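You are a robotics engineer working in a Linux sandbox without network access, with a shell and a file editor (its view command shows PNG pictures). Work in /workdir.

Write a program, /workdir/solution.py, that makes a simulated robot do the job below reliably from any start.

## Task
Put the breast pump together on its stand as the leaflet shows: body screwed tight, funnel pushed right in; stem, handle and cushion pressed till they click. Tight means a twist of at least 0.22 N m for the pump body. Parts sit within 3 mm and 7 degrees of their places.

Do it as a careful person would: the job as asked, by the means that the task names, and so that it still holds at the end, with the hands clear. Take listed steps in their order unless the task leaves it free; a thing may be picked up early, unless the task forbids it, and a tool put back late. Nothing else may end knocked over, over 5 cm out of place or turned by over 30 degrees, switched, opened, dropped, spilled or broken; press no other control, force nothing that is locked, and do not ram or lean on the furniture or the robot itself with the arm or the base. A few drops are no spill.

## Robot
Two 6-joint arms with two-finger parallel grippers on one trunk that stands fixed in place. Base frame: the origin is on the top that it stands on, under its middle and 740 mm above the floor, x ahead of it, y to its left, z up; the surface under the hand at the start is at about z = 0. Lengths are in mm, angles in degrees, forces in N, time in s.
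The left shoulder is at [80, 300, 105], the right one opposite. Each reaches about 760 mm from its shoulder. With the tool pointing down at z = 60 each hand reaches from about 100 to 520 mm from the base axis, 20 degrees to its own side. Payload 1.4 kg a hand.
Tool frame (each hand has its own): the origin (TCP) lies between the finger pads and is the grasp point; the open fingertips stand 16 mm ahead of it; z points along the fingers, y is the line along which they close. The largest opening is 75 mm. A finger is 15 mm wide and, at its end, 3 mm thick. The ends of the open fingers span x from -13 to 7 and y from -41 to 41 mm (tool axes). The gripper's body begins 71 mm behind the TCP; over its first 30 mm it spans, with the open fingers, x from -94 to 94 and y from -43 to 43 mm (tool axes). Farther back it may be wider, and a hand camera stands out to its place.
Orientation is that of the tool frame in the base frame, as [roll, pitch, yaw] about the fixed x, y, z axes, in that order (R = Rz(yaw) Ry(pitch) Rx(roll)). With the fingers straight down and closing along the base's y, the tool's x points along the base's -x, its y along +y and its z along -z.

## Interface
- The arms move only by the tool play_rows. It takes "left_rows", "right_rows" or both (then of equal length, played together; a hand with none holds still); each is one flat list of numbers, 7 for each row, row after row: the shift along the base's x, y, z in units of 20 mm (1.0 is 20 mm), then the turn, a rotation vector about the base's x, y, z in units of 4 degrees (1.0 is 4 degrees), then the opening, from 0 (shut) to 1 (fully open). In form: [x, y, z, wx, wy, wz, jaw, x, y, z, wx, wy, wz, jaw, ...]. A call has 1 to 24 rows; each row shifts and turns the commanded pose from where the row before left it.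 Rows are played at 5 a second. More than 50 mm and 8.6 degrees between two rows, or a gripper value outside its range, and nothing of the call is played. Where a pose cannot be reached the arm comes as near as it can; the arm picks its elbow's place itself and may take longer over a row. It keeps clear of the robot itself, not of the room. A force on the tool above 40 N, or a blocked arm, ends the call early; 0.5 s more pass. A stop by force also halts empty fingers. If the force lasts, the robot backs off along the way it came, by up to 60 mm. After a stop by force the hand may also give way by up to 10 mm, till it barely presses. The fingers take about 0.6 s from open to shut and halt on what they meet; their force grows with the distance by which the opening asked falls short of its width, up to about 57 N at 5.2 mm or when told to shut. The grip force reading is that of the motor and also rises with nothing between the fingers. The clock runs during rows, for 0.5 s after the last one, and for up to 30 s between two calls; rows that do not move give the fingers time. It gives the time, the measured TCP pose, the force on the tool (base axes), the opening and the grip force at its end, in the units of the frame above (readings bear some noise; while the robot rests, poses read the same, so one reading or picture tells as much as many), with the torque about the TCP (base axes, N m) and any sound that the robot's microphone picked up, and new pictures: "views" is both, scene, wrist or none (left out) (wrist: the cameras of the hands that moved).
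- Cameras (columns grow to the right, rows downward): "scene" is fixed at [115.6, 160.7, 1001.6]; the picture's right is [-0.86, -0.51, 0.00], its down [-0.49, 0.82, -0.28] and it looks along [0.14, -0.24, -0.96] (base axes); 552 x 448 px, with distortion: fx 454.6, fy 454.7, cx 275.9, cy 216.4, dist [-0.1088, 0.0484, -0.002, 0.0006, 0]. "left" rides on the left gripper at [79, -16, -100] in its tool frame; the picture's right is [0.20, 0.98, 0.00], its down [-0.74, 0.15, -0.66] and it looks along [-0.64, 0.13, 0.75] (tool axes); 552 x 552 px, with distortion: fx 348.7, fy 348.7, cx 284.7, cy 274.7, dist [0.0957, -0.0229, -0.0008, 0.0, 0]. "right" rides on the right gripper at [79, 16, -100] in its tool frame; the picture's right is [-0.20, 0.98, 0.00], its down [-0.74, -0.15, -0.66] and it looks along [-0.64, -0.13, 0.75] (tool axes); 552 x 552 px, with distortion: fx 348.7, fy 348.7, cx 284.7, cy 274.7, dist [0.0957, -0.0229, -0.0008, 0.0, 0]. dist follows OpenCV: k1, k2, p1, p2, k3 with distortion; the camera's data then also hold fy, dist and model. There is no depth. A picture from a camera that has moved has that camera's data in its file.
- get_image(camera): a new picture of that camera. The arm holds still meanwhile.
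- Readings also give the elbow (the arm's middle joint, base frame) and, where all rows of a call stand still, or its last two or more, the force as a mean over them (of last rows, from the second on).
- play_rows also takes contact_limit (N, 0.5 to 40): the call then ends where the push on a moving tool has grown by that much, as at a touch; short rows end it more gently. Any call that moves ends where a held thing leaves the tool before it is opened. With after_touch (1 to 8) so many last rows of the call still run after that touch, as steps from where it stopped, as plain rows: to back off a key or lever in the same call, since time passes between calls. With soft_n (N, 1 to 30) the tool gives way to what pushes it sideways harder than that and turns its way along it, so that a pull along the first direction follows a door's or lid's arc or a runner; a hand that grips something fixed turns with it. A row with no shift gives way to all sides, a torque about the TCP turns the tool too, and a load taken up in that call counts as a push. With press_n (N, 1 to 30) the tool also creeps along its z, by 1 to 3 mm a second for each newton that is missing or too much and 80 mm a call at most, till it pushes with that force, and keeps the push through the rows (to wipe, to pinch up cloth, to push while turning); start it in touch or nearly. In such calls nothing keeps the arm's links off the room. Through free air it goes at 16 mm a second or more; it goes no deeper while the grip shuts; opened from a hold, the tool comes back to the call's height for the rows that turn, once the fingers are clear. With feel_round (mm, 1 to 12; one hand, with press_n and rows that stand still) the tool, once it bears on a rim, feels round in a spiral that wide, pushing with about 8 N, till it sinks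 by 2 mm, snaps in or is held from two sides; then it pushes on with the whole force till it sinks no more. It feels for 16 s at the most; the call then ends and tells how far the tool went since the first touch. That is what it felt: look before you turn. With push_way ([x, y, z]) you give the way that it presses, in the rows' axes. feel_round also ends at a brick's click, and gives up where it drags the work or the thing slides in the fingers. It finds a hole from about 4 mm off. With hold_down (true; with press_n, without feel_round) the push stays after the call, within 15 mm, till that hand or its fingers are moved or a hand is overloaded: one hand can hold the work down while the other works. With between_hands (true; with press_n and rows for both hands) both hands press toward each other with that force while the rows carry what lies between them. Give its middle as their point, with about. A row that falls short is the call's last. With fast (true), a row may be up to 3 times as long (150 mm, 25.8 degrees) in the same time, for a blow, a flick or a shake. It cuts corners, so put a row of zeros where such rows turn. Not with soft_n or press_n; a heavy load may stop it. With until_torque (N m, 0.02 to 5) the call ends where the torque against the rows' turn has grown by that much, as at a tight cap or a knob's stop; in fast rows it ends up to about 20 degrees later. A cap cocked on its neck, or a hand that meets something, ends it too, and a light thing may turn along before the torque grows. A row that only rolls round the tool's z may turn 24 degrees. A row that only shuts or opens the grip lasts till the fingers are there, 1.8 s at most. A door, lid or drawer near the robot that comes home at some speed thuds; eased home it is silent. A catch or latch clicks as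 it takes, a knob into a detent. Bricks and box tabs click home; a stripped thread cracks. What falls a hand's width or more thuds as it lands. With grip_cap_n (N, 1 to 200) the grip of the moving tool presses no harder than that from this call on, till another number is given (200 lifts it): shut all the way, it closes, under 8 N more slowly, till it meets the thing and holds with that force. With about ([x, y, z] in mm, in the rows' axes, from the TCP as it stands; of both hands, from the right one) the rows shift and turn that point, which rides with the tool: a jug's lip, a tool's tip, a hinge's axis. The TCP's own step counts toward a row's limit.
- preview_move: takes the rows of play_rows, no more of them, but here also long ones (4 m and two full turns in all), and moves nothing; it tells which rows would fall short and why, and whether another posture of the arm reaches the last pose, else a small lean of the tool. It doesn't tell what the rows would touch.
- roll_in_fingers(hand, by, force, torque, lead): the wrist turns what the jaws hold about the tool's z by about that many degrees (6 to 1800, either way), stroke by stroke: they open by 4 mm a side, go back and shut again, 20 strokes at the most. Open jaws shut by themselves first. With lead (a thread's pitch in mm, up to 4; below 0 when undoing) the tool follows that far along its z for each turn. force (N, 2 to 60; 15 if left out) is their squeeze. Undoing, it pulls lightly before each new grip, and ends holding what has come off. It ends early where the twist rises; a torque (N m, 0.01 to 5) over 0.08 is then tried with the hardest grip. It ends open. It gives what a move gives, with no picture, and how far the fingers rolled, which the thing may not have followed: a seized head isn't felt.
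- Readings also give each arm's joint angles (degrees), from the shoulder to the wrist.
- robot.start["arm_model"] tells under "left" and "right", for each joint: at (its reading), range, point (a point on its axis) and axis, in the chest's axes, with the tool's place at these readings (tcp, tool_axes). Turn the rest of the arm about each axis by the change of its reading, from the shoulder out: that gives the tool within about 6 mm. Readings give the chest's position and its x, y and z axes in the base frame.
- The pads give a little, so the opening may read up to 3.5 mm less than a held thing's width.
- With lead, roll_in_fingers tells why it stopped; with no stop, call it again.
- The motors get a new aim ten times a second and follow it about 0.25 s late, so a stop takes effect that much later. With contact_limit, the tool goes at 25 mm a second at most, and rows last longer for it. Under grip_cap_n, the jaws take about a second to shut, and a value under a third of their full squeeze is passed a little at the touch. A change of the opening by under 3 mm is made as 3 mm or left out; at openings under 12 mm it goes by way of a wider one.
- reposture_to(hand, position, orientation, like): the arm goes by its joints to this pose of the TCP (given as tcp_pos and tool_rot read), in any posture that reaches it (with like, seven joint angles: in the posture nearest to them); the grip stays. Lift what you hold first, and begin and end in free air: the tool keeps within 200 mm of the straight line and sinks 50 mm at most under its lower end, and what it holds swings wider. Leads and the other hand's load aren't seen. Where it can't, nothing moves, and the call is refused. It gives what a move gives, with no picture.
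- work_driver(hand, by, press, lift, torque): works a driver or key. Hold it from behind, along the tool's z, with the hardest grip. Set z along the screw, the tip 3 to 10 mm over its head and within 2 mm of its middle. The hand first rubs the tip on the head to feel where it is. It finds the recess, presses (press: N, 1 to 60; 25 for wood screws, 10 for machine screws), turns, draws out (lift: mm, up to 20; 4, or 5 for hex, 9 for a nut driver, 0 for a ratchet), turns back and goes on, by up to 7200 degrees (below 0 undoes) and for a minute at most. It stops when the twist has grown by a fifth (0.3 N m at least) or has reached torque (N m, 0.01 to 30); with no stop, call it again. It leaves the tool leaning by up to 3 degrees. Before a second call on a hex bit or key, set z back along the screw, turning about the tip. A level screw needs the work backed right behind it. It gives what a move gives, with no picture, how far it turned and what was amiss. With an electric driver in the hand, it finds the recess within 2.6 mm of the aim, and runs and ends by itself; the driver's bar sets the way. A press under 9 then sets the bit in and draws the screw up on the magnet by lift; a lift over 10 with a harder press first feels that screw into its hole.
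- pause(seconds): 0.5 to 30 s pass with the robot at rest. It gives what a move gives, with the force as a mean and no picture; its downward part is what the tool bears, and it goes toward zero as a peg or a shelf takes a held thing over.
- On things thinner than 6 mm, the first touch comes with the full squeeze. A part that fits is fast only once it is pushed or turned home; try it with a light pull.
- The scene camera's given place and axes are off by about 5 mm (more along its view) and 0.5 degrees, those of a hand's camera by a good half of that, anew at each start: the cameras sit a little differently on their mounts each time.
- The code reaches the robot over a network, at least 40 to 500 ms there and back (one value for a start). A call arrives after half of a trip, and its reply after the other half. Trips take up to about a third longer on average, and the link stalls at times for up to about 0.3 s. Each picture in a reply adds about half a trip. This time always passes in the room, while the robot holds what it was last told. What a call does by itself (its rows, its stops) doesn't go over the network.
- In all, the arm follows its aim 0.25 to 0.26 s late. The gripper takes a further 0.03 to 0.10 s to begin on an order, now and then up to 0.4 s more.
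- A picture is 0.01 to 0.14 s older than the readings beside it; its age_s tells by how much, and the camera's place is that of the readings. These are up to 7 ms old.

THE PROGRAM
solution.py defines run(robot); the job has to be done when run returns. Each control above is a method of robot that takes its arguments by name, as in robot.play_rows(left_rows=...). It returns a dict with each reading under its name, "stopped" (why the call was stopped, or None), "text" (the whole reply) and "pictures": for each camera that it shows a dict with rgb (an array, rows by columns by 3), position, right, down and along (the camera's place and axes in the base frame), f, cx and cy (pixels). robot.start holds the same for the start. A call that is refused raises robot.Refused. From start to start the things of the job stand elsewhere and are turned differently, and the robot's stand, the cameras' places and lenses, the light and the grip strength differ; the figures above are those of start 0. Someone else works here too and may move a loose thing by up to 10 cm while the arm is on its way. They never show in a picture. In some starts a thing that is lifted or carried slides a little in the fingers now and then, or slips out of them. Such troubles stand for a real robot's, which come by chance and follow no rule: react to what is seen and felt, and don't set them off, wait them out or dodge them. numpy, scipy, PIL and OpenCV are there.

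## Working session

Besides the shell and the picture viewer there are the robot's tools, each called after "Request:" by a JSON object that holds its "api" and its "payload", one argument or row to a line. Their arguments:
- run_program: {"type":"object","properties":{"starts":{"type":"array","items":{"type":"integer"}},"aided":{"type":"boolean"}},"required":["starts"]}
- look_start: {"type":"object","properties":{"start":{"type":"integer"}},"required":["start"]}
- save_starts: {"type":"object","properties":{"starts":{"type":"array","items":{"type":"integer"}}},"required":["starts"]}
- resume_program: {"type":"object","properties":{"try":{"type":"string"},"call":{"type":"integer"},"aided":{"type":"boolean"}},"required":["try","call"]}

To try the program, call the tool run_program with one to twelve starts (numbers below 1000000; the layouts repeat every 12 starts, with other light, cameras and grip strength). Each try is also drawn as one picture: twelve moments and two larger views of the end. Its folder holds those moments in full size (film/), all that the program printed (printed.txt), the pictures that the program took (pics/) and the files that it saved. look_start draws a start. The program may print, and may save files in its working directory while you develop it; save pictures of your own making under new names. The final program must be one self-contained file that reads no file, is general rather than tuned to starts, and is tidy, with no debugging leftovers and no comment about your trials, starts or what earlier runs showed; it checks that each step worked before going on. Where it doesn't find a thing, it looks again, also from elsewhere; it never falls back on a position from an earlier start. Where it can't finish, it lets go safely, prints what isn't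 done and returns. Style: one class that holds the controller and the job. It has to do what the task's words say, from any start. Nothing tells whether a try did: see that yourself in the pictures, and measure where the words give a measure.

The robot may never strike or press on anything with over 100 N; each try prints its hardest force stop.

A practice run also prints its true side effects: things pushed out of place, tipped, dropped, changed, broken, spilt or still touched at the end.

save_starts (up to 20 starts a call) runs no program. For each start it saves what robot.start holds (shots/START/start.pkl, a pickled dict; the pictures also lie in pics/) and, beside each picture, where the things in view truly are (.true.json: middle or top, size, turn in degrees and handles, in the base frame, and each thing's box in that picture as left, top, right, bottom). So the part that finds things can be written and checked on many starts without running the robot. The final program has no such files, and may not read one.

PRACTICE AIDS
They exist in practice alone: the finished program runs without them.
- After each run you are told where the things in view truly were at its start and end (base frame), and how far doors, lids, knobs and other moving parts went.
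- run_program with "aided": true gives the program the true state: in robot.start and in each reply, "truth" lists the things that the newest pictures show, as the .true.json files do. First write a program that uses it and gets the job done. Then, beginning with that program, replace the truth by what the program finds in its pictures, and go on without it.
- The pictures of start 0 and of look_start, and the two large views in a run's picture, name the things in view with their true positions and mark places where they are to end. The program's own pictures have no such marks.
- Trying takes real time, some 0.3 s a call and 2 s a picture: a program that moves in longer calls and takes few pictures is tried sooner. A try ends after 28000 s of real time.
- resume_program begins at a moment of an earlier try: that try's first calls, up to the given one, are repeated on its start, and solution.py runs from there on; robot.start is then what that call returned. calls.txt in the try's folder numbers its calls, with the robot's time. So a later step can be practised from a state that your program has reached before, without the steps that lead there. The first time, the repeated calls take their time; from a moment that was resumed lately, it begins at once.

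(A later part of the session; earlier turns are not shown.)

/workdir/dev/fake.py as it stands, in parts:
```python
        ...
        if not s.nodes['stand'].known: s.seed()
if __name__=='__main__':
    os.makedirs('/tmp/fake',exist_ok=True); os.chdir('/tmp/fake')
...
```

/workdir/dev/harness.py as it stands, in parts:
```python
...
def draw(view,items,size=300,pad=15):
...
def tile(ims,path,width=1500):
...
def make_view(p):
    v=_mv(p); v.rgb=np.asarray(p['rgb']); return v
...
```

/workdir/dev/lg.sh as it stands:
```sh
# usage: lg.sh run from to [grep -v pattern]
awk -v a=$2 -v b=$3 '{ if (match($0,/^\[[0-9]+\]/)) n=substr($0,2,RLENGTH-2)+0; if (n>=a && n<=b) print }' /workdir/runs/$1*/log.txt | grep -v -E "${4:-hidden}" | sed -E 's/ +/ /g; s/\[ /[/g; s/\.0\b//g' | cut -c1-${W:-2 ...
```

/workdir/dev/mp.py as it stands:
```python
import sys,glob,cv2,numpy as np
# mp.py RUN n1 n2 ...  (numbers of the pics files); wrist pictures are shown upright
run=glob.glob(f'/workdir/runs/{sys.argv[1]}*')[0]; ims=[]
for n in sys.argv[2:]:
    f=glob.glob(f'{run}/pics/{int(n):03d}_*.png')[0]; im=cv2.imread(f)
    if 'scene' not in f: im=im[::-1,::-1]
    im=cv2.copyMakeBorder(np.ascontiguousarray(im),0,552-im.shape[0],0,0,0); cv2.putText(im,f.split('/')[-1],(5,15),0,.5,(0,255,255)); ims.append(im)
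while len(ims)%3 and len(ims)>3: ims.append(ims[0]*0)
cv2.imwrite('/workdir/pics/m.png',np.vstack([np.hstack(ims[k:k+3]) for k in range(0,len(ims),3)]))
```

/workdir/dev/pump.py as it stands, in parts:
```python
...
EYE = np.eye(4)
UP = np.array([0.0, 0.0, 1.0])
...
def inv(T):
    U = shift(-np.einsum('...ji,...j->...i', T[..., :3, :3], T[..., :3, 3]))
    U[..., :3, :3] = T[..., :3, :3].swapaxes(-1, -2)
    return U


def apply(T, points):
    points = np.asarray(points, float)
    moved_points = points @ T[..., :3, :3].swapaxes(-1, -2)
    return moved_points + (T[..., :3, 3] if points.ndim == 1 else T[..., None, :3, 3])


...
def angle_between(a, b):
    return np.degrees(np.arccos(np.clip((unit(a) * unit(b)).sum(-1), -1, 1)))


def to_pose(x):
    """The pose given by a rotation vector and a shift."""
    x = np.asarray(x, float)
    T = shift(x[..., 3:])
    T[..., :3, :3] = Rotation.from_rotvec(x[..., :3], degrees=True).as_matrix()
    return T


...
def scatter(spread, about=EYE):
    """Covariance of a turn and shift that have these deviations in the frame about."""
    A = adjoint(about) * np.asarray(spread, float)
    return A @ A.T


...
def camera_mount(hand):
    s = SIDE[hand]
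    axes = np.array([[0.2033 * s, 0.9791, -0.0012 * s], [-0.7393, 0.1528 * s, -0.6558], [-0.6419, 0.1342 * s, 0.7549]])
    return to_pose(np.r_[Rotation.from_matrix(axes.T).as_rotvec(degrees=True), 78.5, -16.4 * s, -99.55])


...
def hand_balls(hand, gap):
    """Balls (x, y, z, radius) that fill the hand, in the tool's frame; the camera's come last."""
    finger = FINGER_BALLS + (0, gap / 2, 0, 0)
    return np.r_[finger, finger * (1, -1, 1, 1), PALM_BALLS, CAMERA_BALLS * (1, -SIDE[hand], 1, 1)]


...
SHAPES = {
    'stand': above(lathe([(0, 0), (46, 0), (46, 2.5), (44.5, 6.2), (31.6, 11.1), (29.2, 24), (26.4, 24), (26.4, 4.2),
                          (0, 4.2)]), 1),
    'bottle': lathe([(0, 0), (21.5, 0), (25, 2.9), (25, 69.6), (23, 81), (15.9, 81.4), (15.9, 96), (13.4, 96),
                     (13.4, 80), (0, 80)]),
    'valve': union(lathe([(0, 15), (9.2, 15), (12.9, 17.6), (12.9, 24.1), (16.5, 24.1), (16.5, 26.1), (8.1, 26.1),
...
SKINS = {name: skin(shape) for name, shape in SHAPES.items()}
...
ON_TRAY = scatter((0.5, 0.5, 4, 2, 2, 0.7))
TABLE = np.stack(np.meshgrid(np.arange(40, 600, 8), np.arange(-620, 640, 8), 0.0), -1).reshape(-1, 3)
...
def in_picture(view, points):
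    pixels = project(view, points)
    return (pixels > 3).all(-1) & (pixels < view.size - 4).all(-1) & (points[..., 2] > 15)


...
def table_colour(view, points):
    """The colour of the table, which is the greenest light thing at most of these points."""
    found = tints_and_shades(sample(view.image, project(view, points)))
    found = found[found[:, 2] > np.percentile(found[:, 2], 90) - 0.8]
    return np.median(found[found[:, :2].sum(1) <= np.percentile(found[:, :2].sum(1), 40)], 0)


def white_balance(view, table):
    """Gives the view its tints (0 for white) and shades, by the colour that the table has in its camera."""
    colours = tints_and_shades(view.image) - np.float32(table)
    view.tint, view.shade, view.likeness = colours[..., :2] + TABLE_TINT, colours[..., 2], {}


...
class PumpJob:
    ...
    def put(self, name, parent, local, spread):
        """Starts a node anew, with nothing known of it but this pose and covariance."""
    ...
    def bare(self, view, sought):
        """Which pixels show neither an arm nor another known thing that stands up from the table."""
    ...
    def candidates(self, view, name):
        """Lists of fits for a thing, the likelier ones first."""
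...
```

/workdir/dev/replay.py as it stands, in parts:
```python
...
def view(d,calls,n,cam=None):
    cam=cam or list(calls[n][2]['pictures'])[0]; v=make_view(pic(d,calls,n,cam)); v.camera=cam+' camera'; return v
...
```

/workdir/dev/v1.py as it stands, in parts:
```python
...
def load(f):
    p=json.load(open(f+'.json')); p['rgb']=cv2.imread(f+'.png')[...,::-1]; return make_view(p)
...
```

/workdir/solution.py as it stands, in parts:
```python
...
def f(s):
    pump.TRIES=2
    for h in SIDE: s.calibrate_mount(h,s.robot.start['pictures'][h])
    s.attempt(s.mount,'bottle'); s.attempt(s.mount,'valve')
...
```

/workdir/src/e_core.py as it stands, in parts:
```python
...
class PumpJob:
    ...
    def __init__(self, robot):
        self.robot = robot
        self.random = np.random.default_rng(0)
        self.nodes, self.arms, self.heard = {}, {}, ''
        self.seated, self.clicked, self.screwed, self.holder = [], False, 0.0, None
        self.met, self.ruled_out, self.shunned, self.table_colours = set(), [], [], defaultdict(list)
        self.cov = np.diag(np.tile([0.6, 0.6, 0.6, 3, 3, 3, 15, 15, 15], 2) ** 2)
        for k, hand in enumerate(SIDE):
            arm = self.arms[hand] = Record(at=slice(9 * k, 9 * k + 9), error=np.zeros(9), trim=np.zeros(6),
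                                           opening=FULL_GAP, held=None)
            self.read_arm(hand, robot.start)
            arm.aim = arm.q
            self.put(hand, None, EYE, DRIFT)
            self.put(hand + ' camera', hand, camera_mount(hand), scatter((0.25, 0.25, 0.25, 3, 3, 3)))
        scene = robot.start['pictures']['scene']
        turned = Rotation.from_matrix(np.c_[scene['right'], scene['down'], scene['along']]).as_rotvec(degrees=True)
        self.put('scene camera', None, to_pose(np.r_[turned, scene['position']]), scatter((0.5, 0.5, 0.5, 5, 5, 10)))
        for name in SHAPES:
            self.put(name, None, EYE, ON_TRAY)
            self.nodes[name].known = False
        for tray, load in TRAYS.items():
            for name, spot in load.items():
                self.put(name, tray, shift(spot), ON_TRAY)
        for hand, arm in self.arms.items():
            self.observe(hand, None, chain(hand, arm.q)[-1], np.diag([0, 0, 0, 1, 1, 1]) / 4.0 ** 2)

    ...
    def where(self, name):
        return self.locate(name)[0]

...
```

Request:
{"api": "run_program", "payload": {
  "starts": [92],
  "aided": true
}}

```text
start 92: the program ran to its end; ended at 165 s after 90 calls; force stops 0; side effects: none; picture: runs/060_start92/film.png
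truly, at the start (base frame, mm): pump stand middle [305.0, -36.0, 12.0], turned 102.0 degrees; milk collecting bottle middle [394.0, 177.0, 52.0], turned -95.0 degrees; duckbill valve middle [255.0, 197.0, 23.0], turned -141.0 degrees; pump diaphragm middle [316.0, -190.0, 15.0], turned 88.0 degrees; pump funnel middle [381.0, -298.0, 39.0], turned -101.0 degrees; pump body middle [394.0, 283.0, 51.0], turned -95.0 degrees; pull stem middle [294.0, -339.0, 21.0], turned -101.0 degrees; pump handle middle [429.0, -381.0, 56.0], turned -101.0 degrees; funnel cushion middle [348.0, -395.0, 19.0], turned -101.0 degrees; blue drying tray middle [366.0, -348.0, 53.0], turned -101.0 degrees; grey drying tray middle [345.0, 242.0, 16.0], turned -95.0 degrees; folded blue t-shirt middle [594.0, 344.0, 30.0], turned 91.0 degrees; folded grey t-shirt middle [598.0, 351.0, 10.0], turned 89.0 degrees; yellow whale t-shirt middle [604.0, -447.0, 33.0], its own corners (two of the hem, then the upper outer ends) [[692.0, -412.0, 13.0], [610.0, -407.0, 2.0], [527.0, -379.0, 4.0], [639.0, -539.0, 1.0]], the middle of its top edge [523.0, -485.0, 6.0], 21% lying open; breast pump leaflet middle [621.0, -84.0, 133.0], turned -86.0 degrees
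truly, at the end (base frame, mm): pump stand middle [305.0, -36.0, 12.0], turned 102.0 degrees; milk collecting bottle middle [306.0, -36.0, 53.0], turned -100.0 degrees; duckbill valve middle [306.0, -37.0, 96.0], turned 24.0 degrees; pump diaphragm middle [316.0, -190.0, 15.0], turned 88.0 degrees; pump funnel middle [381.0, -298.0, 39.0], turned -101.0 degrees; pump body middle [399.0, 281.0, 51.0], turned -95.0 degrees; pull stem middle [294.0, -339.0, 21.0], turned -101.0 degrees; pump handle middle [429.0, -381.0, 56.0], turned -101.0 degrees; funnel cushion middle [348.0, -395.0, 19.0], turned -101.0 degrees; blue drying tray middle [366.0, -348.0, 53.0], turned -101.0 degrees; grey drying tray middle [350.0, 240.0, 16.0], turned -95.0 degrees; breast pump leaflet middle [621.0, -84.0, 133.0], turned -86.0 degrees
trouble: the valve is not where it was
```

```bash
cd /workdir; W=170 sh dev/lg.sh 060_start92 38 200 'hidden|stand q|tray q' | head -50; ls runs/060_start92/pics | grep png | tr '\n' ' ' | cut -c1-700
```

```text
[38] find left valve 0.67/0.00
[38] left valve q0.13 s1.00 sur14 [0.2 0.6 0.1 2.3 -8.2 2.9] d199 r0.2 e[-61.1 18.3 5.5] t69
[38] left valve q0.28 s1.00 sur12 [0.4 0.2 0.2 40.7 -12.2 1.5] d199 r28.8 e[-61.1 18.3 5.5] t69
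[38] left valve q0.27 s1.00 sur5 [0.2 0. 7.4 41.2 -12.3 1.1] d199 r29.4 e[-61.1 18.3 5.5] t69
[38] TROUBLE the valve is not where it was [('put_in', 1910), ('pick', 1517), ('examine', 1325), ('miss', 1365)]
[41] find scene grey tray 0.58/0.26
[41] FOUND grey tray scene 0.58 [346.4 243.7 -0.1] true [345, 242, 16] z[0, 31] t0 y-95 err [1.4 1.8 -0.6] t0.1 y-94
[41] find scene valve 0.52/0.23
[45] find right valve 0.49/0.20
[46] find scene valve 0.00/0.25
[52] find right valve 0.60/0.26
[52] FOUND valve right 0.60 [335.5 173.2 7.6] true [317, 180, 17] z[-11, 45] t69 y-165 err [6.5 5.3 -2.1] t66.7 y151
[56] find left valve 0.48/0.00
[56] FOUND valve left 0.48 [328.2 170.9 6.4] true [317, 180, 17] z[-11, 45] t69 y-165 err [0.9 3.6 -2. ] t62.1 y120
[56] GRASP valve left cost 2.8 lean 28 
[58] left valve q0.65 s0.89 sur6 [-4.2 4.3 0.1 -1.7 -1.8 -2. ] d174 r1.1 e[0.9 3.6 -2. ] t69
[61] left valve q0.64 s0.94 sur2 [-1.3 1.1 0.2 -0.7 -0.6 -0.8] d146 r0.2 e[2. 3.1 -2.6] t69
[65] gap 13.6
[67] left valve q0.46 s0.83 sur18 [0.8 1.5 -2.7 -4. 1.4 -3.2] d145 r-1.3 e[-0.3 6.7 -1. ] t67
[67] left valve q0.48 s0.82 sur1 [0.8 1.3 -3.9 -3.4 1.2 -3.6] d145 r-0.7 e[-0.3 6.7 -1. ] t67
[70] left bottle q0.67 s0.75 sur3 [0.4 -0.8 1.3 3.5 0.3 0.5] d197 r0.6 e[3.8 1.1 0.4] t0
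[70] left valve q0.42 s0.82 sur1 [0.9 1.2 -2.4 -0.3 0.2 -0.4] d144 r0.4 e[2.7 2.5 1.6] t6
[70] left valve q0.50 s0.83 sur1 [-1.6 -4.8 0.8 0.6 -0.2 0.7] d144 r-1.5 e[2.7 2.5 1.6] t6
[72] right bottle q0.59 s0.66 sur2 [-0.1 -0.4 -1.3 -0.7 1.5 -0.3] d216 r1.9 e[3. 0.9 0.6] t0
[72] right valve q0.38 s0.92 sur1 [0.1 0. -0.5 1.6 -0.4 -1.3] d223 r-0.2 e[2.8 3.6 0.7] t6
[72] right valve q0.60 s0.89 sur1 [-3.4 -7. 0. 4. -2.2 -0.5] d223 r-0.5 e[2.8 3.6 0.7] t6
[78] left bottle q0.72 s0.79 sur1 [0.2 -0.1 0.1 0.4 -0.1 0.1] d195 r-0.1 e[3. 1. 0.6] t0
[78] left valve q0.53 s0.82 sur1 [0.8 0.4 -0.2 -0.8 0.6 0.1] d146 r-0.6 e[3.7 1.9 1. ] t0
[79] right bottle q0.57 s0.66 sur1 [-0.2 -0.3 -0.1 -0.7 0.7 0. ] d216 r1.3 e[2.9 0.9 0.6] t0
[79] right valve q0.59 s0.89 sur0 [-0. -0.5 0. 0.4 -0.1 -0.2] d220 r-0.1 e[3.6 2. 0.9] t0
[84] left bottle q0.60 s0.72 sur1 [0.1 -0.2 -0.2 0.6 -0.1 0.1] d186 r-0 e[2.5 0.5 0.6] t0
[84] left valve q0.50 s0.81 sur0 [0.3 0. 0.6 -0.2 0.1 0.2] d145 r-0.3 e[3.1 1.2 1.1] t0
[85] right bottle q0.56 s0.66 sur3 [-0.3 -0.4 -0. -1.3 0.9 -0. ] d215 r2 e[2.3 0.2 0.6] t0
[85] right valve q0.58 s0.89 sur1 [-0.1 -0.4 0. 0.4 -0.1 -0.4] d217 r-0 e[3.1 1.2 1.1] t0
[85] in valve 16 [0.8 15.9 0.2] F [2.2 -1.9 1.2] gap 11
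[86] in valve 0 [0.9 0.4 0.2] F [2. -2.6 1.9] gap 11
[89] left bottle q0.70 s0.51 sur2 [-0.1 -0.1 0. -0.7 0.6 -0.3] d196 r0.3 e[2.2 0.2 0.7] t0
[89] left valve q0.73 s0.72 sur1 [0.3 1. 0. 0.9 -0.2 -2. ] d164 r2.4 e[3.6 1.8 0.5] t0
[89] PLACE valve [True] [0.7 -0.5 0.8] true [306, -37, 96] z[77, 114] t0 y24 err [3.8 1.7 -0.4] t1.4 y-23
[90] TRUE stand [305, -36, 12] t0 y102 | bottle [306, -36, 53] t0 y-100 | valve [306, -37, 96] t0 y24 |
[90] CHECKPOINT mount valve cpu 36
000_left.png 000_right.png 000_scene.png 001_scene.png 005_right.png 008_right.png 012_right.png 019_right.png 021_right.png 024_left.png 029_right.png 030_left.png 034_right.png 035_left.png 040_right.png 041_scene.png 042_scene.png 046_left.png 050_scene.png 056_right.png 057_scene.png 065_right.png 071_left.png 074_left.png 077_left.png 084_left.png 088_left.png 090_right.png 097_left.png 098_right.png 104_left.png 105_right.png 109_left.png 110_scene.png 
```

```bash
cd /workdir; cat runs/059_start92/pics/097_left.json | cut -c1-600; echo; python3 dev/mp.py 059_start92 72 81 92 133 137 145
```

```text
{"position": [110.1, 172.5, 256.0], "right": [0.6457, 0.7545, -0.1178], "down": [0.4043, -0.2069, 0.8908], "along": [0.6478, -0.6228, -0.4387], "f": 348.7, "cx": 284.7, "cy": 274.7, "fy": 348.7, "dist": [0.0957, -0.0229, -0.0008, 0.0, 0], "model": "radial", "age_s": 0.088}
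```

View /workdir/pics/m.png

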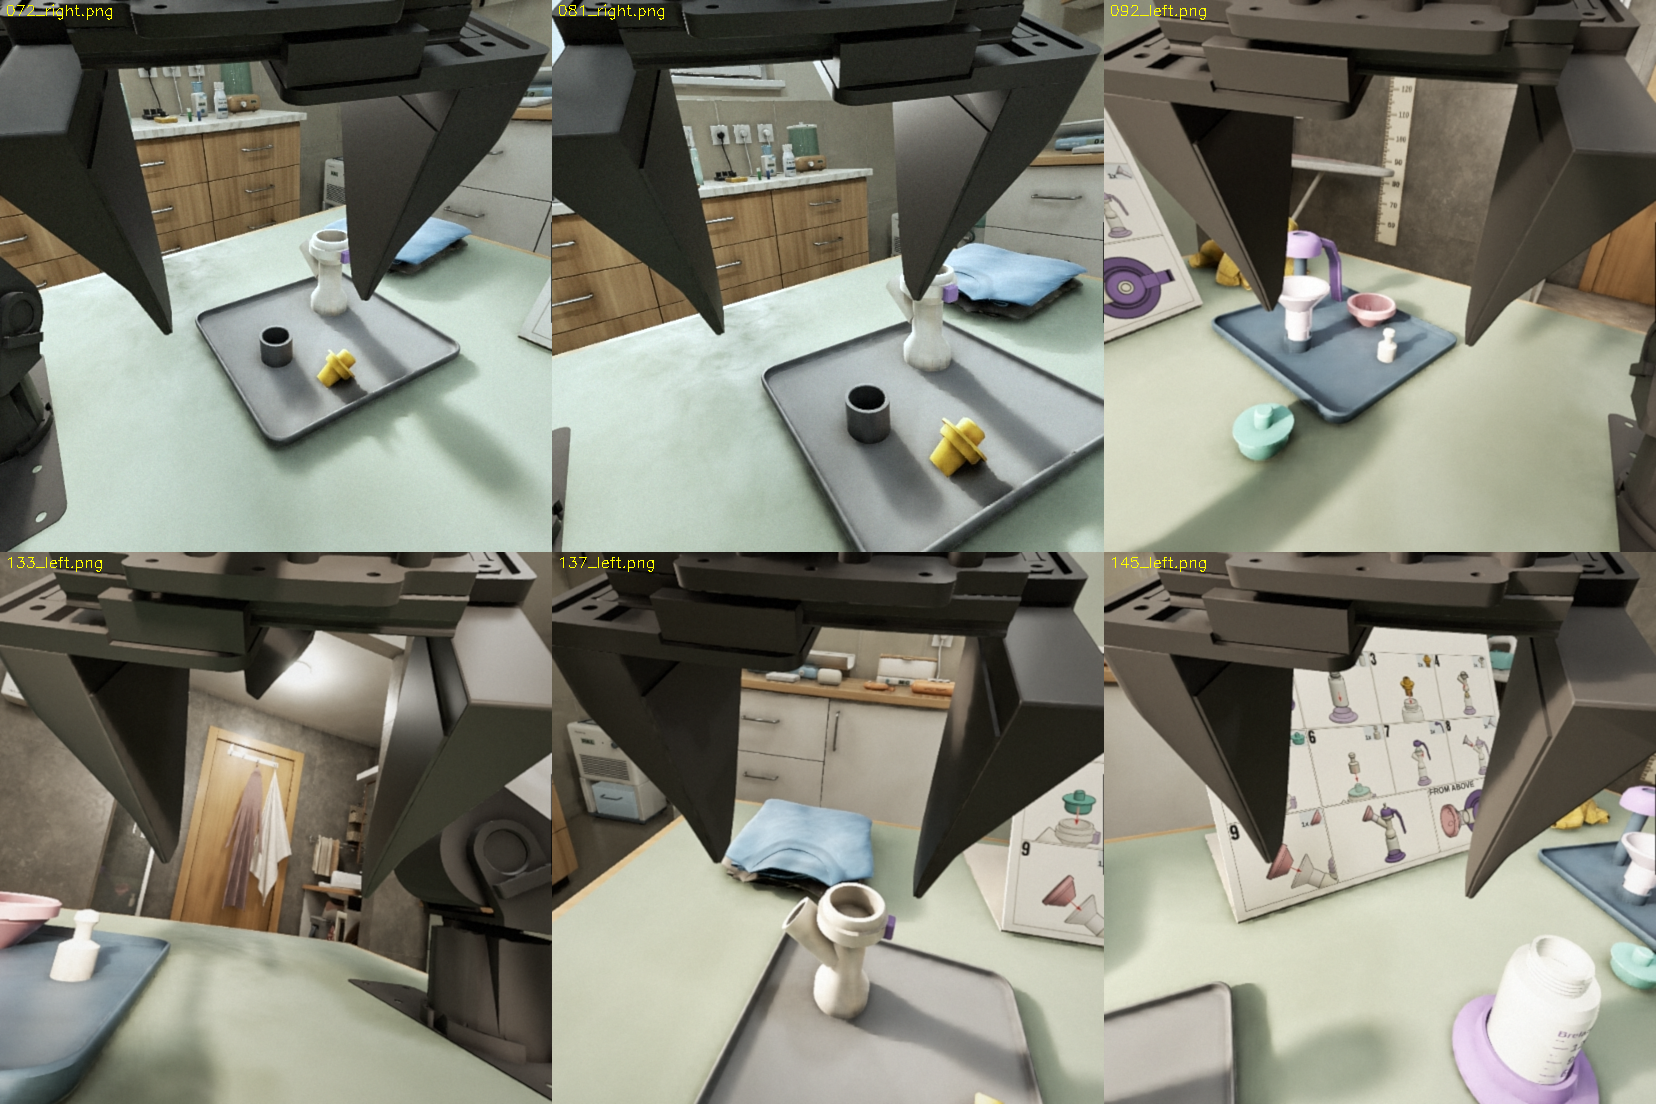

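```bash
cd /workdir; cat > dev/fv.py <<'X'
# offline search on single pictures: the camera is taken as read, the arms are left out but for the own fingers
from harness import *
import json,glob
class S(PumpJob):
    def __init__(s):
        s.nodes,s.arms,s.cov={}, {}, np.zeros((0,0)); s.met=set(); s.ruled_out=[]; s.seated=[]; s.table_colours=defaultdict(list); s.hints=[]
        for n in SHAPES: s.put(n,None,EYE,ON_TRAY); s.nodes[n].known=False
    def cover(s,view,name):
        b=np.zeros((0,4))
        if view.camera!='scene camera':
            h=view.camera.split()[0]; B=hand_balls(h,75)[:-4]; b=np.c_[apply(inv(camera_mount(h)),B[:,:3]),B[:,3]+2]; b=b[(b[:,2]>0)&(norm(b[:,:3],axis=1)>b[:,3]+15)]
        return Record(balls=b,solids=[])
def setup(f):
    p=json.load(open(f[:-4]+'.json')); p['rgb']=cv2.imread(f)[...,::-1].copy(); v=pump.make_view(p); v.camera=f[:-4].split('_')[-1]+' camera'
    s=S(); s.put(v.camera,None,to_pose(np.r_[Rotation.from_matrix(np.c_[p['right'],p['down'],p['along']]).as_rotvec(degrees=True),p['position']]),scatter((.7,.7,.7,3,3,3)))
    t=apply(inv(s.where(v.camera)),TABLE[np.abs(TABLE[:,1])<450]); white_balance(v,table_colour(v,t[in_picture(v,t)])); v.bare=s.bare(v,'')
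    return s,v
def run(f,name):
    s,v=setup(f); fits=sorted([x for g in s.candidates(v,name) for x in g],key=lambda x:-x.merit)
    for x in fits: x.world=s.where(v.camera)@x.pose; x.mid=apply(x.world,SKINS[name].mean(0))
    return s,v,fits
if __name__=='__main__':
    name=sys.argv[1]; ims=[]
    for a in sys.argv[2:]:
        r,n=a.split(':'); f=glob.glob(f'/workdir/runs/{r}*/pics/{int(n):03d}_*.png')[0]; s,v,fits=run(f,name)
        for x in fits[:2]: print(a,f'm{x.merit:.2f} q{x.quality:.2f} s{x.shown:.2f}',x.mid,f'tilt {angle_between(x.world[:3,2],UP):.0f}')
        if fits: ims.append(draw(v,[(SHAPES[name],fits[0].pose,s.cover(v,name))]))
    tile(ims,'/workdir/pics/m.png')
X
python3 dev/fv.py valve 059_start92:{62,66,72,81,97} 060_start92:{56,65,71}
```

```text
059_start92:62 m0.52 q0.57 s1.00 [333.7 170.   19.2] tilt 36
059_start92:62 m0.51 q0.56 s1.00 [333.5 169.9  19.3] tilt 36
059_start92:66 m0.49 q0.53 s1.00 [326.2 176.8  19.3] tilt 32
059_start92:66 m0.47 q0.51 s1.00 [324.2 176.9  19.8] tilt 30
059_start92:72 m0.48 q0.52 s1.00 [341.7 222.3  17.3] tilt 55
059_start92:72 m0.46 q0.50 s1.00 [343.9 224.5  14.9] tilt 57
059_start92:81 m0.49 q0.53 s1.00 [350.  219.8  15.1] tilt 54
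059_start92:81 m0.46 q0.50 s1.00 [351.7 222.   15.6] tilt 53
059_start92:97 m0.55 q0.60 s1.00 [315.  161.1  18.7] tilt 56
059_start92:97 m0.27 q0.27 s1.00 [300.3 162.2  20.3] tilt 1
060_start92:56 m0.43 q0.46 s1.00 [336.9 228.9  11.4] tilt 70
060_start92:56 m0.43 q0.46 s1.00 [337.3 229.3  11. ] tilt 71
060_start92:65 m0.33 q0.36 s1.00 [337.6 221.8  18.3] tilt 66
060_start92:65 m0.32 q0.35 s1.00 [331.3 218.   23.3] tilt 41
060_start92:71 m0.64 q0.69 s1.00 [315.9 174.8  23.8] tilt 72
060_start92:71 m0.43 q0.47 s1.00 [316.3 175.9  22.5] tilt 30
```

View /workdir/pics/m.png

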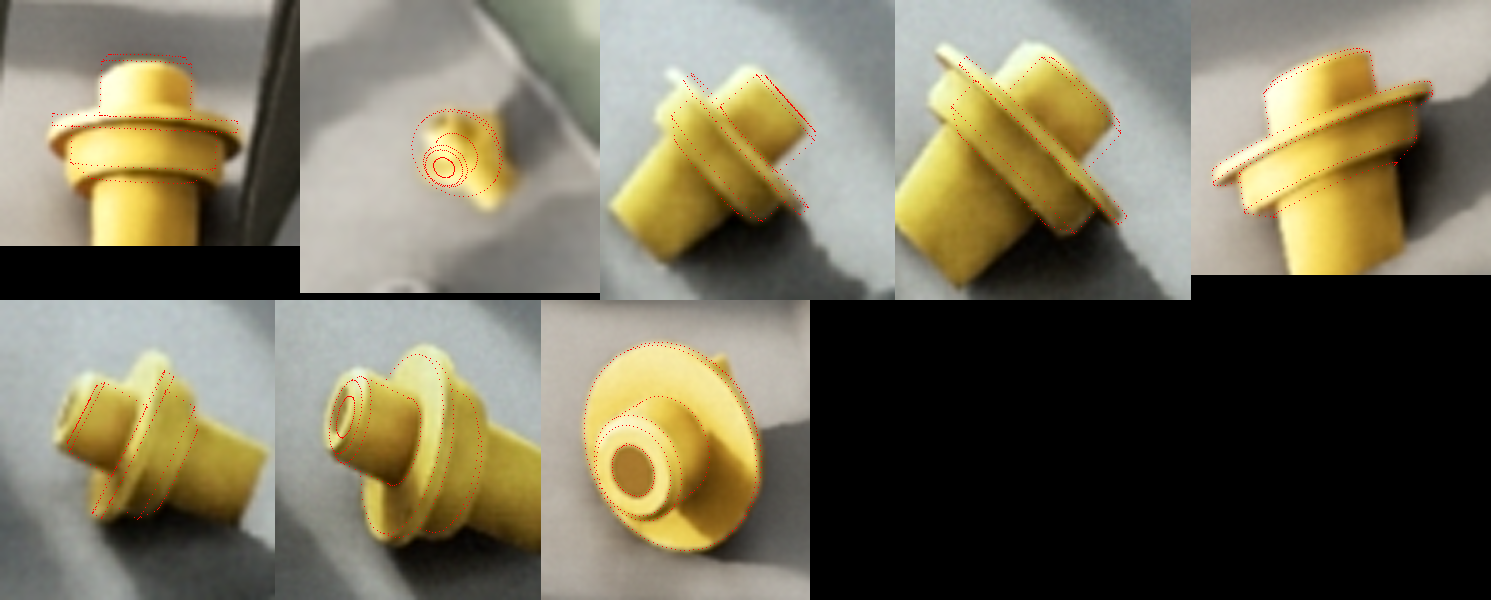

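```bash
cd /workdir; wc -l src/*.py; cat src/f_search.py
```

```text
   235 src/a_geometry.py
   155 src/b_shapes.py
   152 src/c_things.py
   210 src/d_pictures.py
   449 src/e_core.py
   176 src/f_search.py
   634 src/g_job.py
  2011 total

    # ------------------------------------------------------------ finding things

    def bare(self, view, sought):
        """Which pixels show neither an arm nor another known thing that stands up from the table."""
        W, mask = inv(self.where(view.camera)), np.ones(view.image.shape[:2], np.uint8)
        balls = self.cover(view, None).balls
        for (x, y), ball in zip(project(view, balls[:, :3]), balls):
            if norm(ball[:2]) < 1.3 * ball[2]:
                cv2.circle(mask, (int(x), int(y)), int(view.focal[0] * ball[3] / ball[2]), 0, -1)
        for name in self.things():
            points = apply(W @ self.where(name), SKINS[name])
            if name not in (sought, *TRAYS) and points[:, 2].max() > 20:
                cv2.fillConvexPoly(mask, cv2.convexHull(project(view, points[points[:, 2] > 20]).astype(np.int32)), 0)
        return mask.astype(np.float32)

    def merit(self, view, name, fit):
        """How well a fit explains the picture, by its edges and by the colour inside them."""
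        if fit.shown < 0.35:
            return 0.0
        pixels, covered = silhouette(view, SHAPES[name], fit.pose, SKINS[name])
        load = self.solids([thing for thing in self.riding_on(name) if thing != name], fit.pose @ inv(self.where(name)))
        free = sample(view.bare, pixels) * ~hidden(load, np.zeros(3), 3000 * rays(view, pixels))
        match = sample(likeness(view, name), pixels)
        inside, outside = (match[k] @ free[k] / max(free[k].sum(), 1) for k in (covered, ~covered))
        return fit.quality * np.minimum(1, (inside / 0.6, 1.2 - outside * (name in TINTS), 0.6 + fit.shown / 2)).prod()

    def try_pose(self, view, name, parent, local, spread):
        """Fits a thing that is supposed to be at this pose."""
        plan = self.imagined()
        plan.put(name, parent, local, spread)
        C, J = plan.relative(name, view.camera)
        reaches = (8, *REACHES) if np.ptp(SKINS[name]) > 200 else REACHES
        freedom = 4 * J @ plan.cov @ J.T + scatter((1,) * 6)
        fit = refine(view, SHAPES[name], C, C, freedom, plan.cover(view, name), reaches)
        fit.merit, fit.guess = plan.merit(view, name, fit), (parent, local, spread)
        return fit

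    def floor(self, point):
        """The tray under a point, if there is one, and the height of what a thing would rest on there."""
        for name in TRAYS:
            if name in self.things() and (np.abs(apply(inv(self.where(name)), point)[:2]) < (97, 107)).all():
                return name, TRAY_FLOOR
        return None, 0.0

    def guesses(self, view, name, attitude):
        """Poses at which a thing in this attitude may stand, by its colour and then by its outline."""
        camera, middle, found = self.where(view.camera), apply(attitude.pose, SKINS[name].mean(0)), []
        W, cover, radius = inv(camera), self.cover(view, name), 0.3 * np.sort(np.ptp(SKINS[name], axis=0))[1]
        places = (FAR_SIDE if name == 'leaflet' else TABLE) + UP * middle[2]
        for place in coloured_spots(view, name, W, places, radius):
            span = (radius + 10) * view.focal[0] / apply(W, place)[2]
            for T in shift(place) @ rz(attitude.yaws) @ shift(-middle) @ attitude.pose:
                for score, C in slide(view, SHAPES[name], W @ T, span, cover, depths=(1.0,), keep=1):
                    ray = apply(camera @ C, SKINS[name].mean(0)) - camera[:3, 3]
                    spot = camera[:3, 3] + ray * (middle[2] - camera[2, 3]) / ray[2]
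                    found.append((score, shift(spot - place + UP * (name in PARTS) * self.floor(spot)[1]) @ T))
        poses = []
        for _, T in sorted(found, key=lambda guess: -guess[0]):
            if len(poses) < 12 and sum(norm((T - other)[:3, 3]) < radius for other in poses) < 4:
                poses.append(T)
        return poses

    def turned_by_load(self, view, name, fit):
        """The fit of a tray, turned so that what belongs on it shows in its place; None if that isn't plain."""
        load, options = [part for part in PARTS if self.nodes[part].parent == name and self.nodes[part].known], []
        parent, local, spread = fit.guess
        for angle in range(0, 360, 90):
            turned = self.try_pose(view, name, parent, local @ rz(angle), spread)
            if turned.merit > 0.7 * fit.merit:
                plan = self.imagined()
                plan.accept(view, name, turned)
                merits = [plan.try_pose(view, part, name, self.nodes[part].local, ON_TRAY).merit for part in load]
                change = angle_between((local @ rz(angle))[:3, 0], self.nodes[name].local[:3, 0])
                as_before = name in self.met and change < 45 and turned.merit > 0.4
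                options.append((sum(max(merit - 0.3, 0) for merit in merits) + 0.5 * as_before, turned))
        options.sort(key=lambda option: -option[0])
        return options[0][1] if options and options[0][0] > 0.2 + sum(option[0] for option in options[1:2]) else None

    def accept(self, view, name, fit):
        self.put(name, *fit.guess)
        self.take_in(view, name, fit)
        tray = self.floor(self.where(name)[:3, 3])[0]
        if name in PARTS and tray:
            self.attach(name, tray)

    def candidates(self, view, name):
        """Lists of fits for a thing, the likelier ones first."""
        node = self.nodes[name]
        fits = [self.try_pose(view, name, node.parent, node.local, ON_TRAY)] if name in self.met else []
        yield [fit for fit in fits if fit.merit > 0.62]
        for attitudes in ATTITUDES[name]:
            for attitude in attitudes:
                for T in self.guesses(view, name, attitude):
                    T = T @ rz(heading(node.local[:3, 0]) * (name == 'stand'))
                    fits.append(self.try_pose(view, name, None, T, scatter(attitude.spread, inv(T) @ shift(T[:3, 3]))))
                    fits[-1].merit *= attitude.odds
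            yield fits
            fits = []

    def find(self, view, name, least_merit):
        """The fit of a thing anywhere in a picture but where a closer look has ruled it out, or None."""
        white_balance(view, np.median(self.table_colours[view.camera], 0))
        view.bare = self.bare(view, name)
        barred = [point for thing, point in self.ruled_out if thing == name and view.camera == 'scene camera']
        for fits in self.candidates(view, name):
            for fit in sorted(fits, key=lambda f: -f.merit):
                point = apply(self.where(view.camera) @ fit.pose, SKINS[name].mean(0))
                if fit.merit > least_merit and all(norm(point - other) > 25 for other in barred):
                    barred.append(point)
                    fit = self.turned_by_load(view, name, fit) if name in TRAYS else fit
                    if fit:
                        return fit
        return None

    def examine(self, hand, name):
        """Takes a close look at a loose part; one that was found from afar may turn out to rest in another attitude."""
        if self.go_to_see(hand, self.middle(name), 200):
            view = self.picture(hand)
            fit = self.find(view, name, 0.42) if name in self.met else None
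            if fit and norm(apply(self.where(view.camera) @ fit.pose, SKINS[name].mean(0)) - self.middle(name)) < 30:
                self.accept(view, name, fit)
            elif self.measure(view, name) is False:
                self.miss(name)

    def missing(self):
        return [name for name in ('leaflet', 'blue tray', 'grey tray', 'stand', *PARTS) if not self.nodes[name].known]

    def search(self, view):
        for name in ('stand', *TRAYS):
            if name in self.things():
                self.measure(view, name)
        for name in self.missing():
            placed = all(self.nodes[thing].known for thing in self.lineage(name)[1:])
            fit = self.find(view, name, LEAST_MERIT.get(name, 0.48)) if placed else None
            if fit:
                self.accept(view, name, fit)
                self.met.add(name)

    def survey(self):
        """Searches for what is missing from one place after another."""
        last_seen = [self.middle(name) * (1, 1, 0) for name in self.missing() if name in self.met]
        for point in [*last_seen[:2], *LOOKOUTS]:
            if not self.missing():
                break
            for hand in sorted(SIDE, key=lambda h: norm(SHOULDER[h] - point) + 200 * bool(self.arms[h].held)):
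                self.rest(OTHER[hand], point)
                if self.go_to_see(hand, point, 340):
                    for camera in (hand, 'scene'):
                        if self.missing():
                            self.search(self.picture(camera))
                    break
        lacking = [name for name in self.missing() if name != 'leaflet']
        if lacking:
            raise Trouble(f'the {lacking[0]} is nowhere to be seen')

    def miss(self, name):
        """Gives up the place of a thing that does not show there, and of what it stands on."""
        things = [thing for thing in self.lineage(name) if thing in SHAPES]
        self.ruled_out += [(name, self.middle(name))] * (name not in self.seated)
        self.met.update(things)
        for thing in things:
            self.nodes[thing].known = thing in self.seated
        raise Trouble(f'the {name} is not where it was')

    def glance(self):
        """Checks with the fixed camera that nothing big has been moved, and searches for whatever is missing."""
        view = self.picture('scene')
        for name in ('stand', *TRAYS):
            fit = self.fit(view, name) if name in self.things() else None
            if fit and fit.shown > 0.5 and fit.quality < 0.33:
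                self.nodes[name].known = False
        if set(self.missing()) - {'leaflet'}:
            self.search(view)
            self.survey()
```

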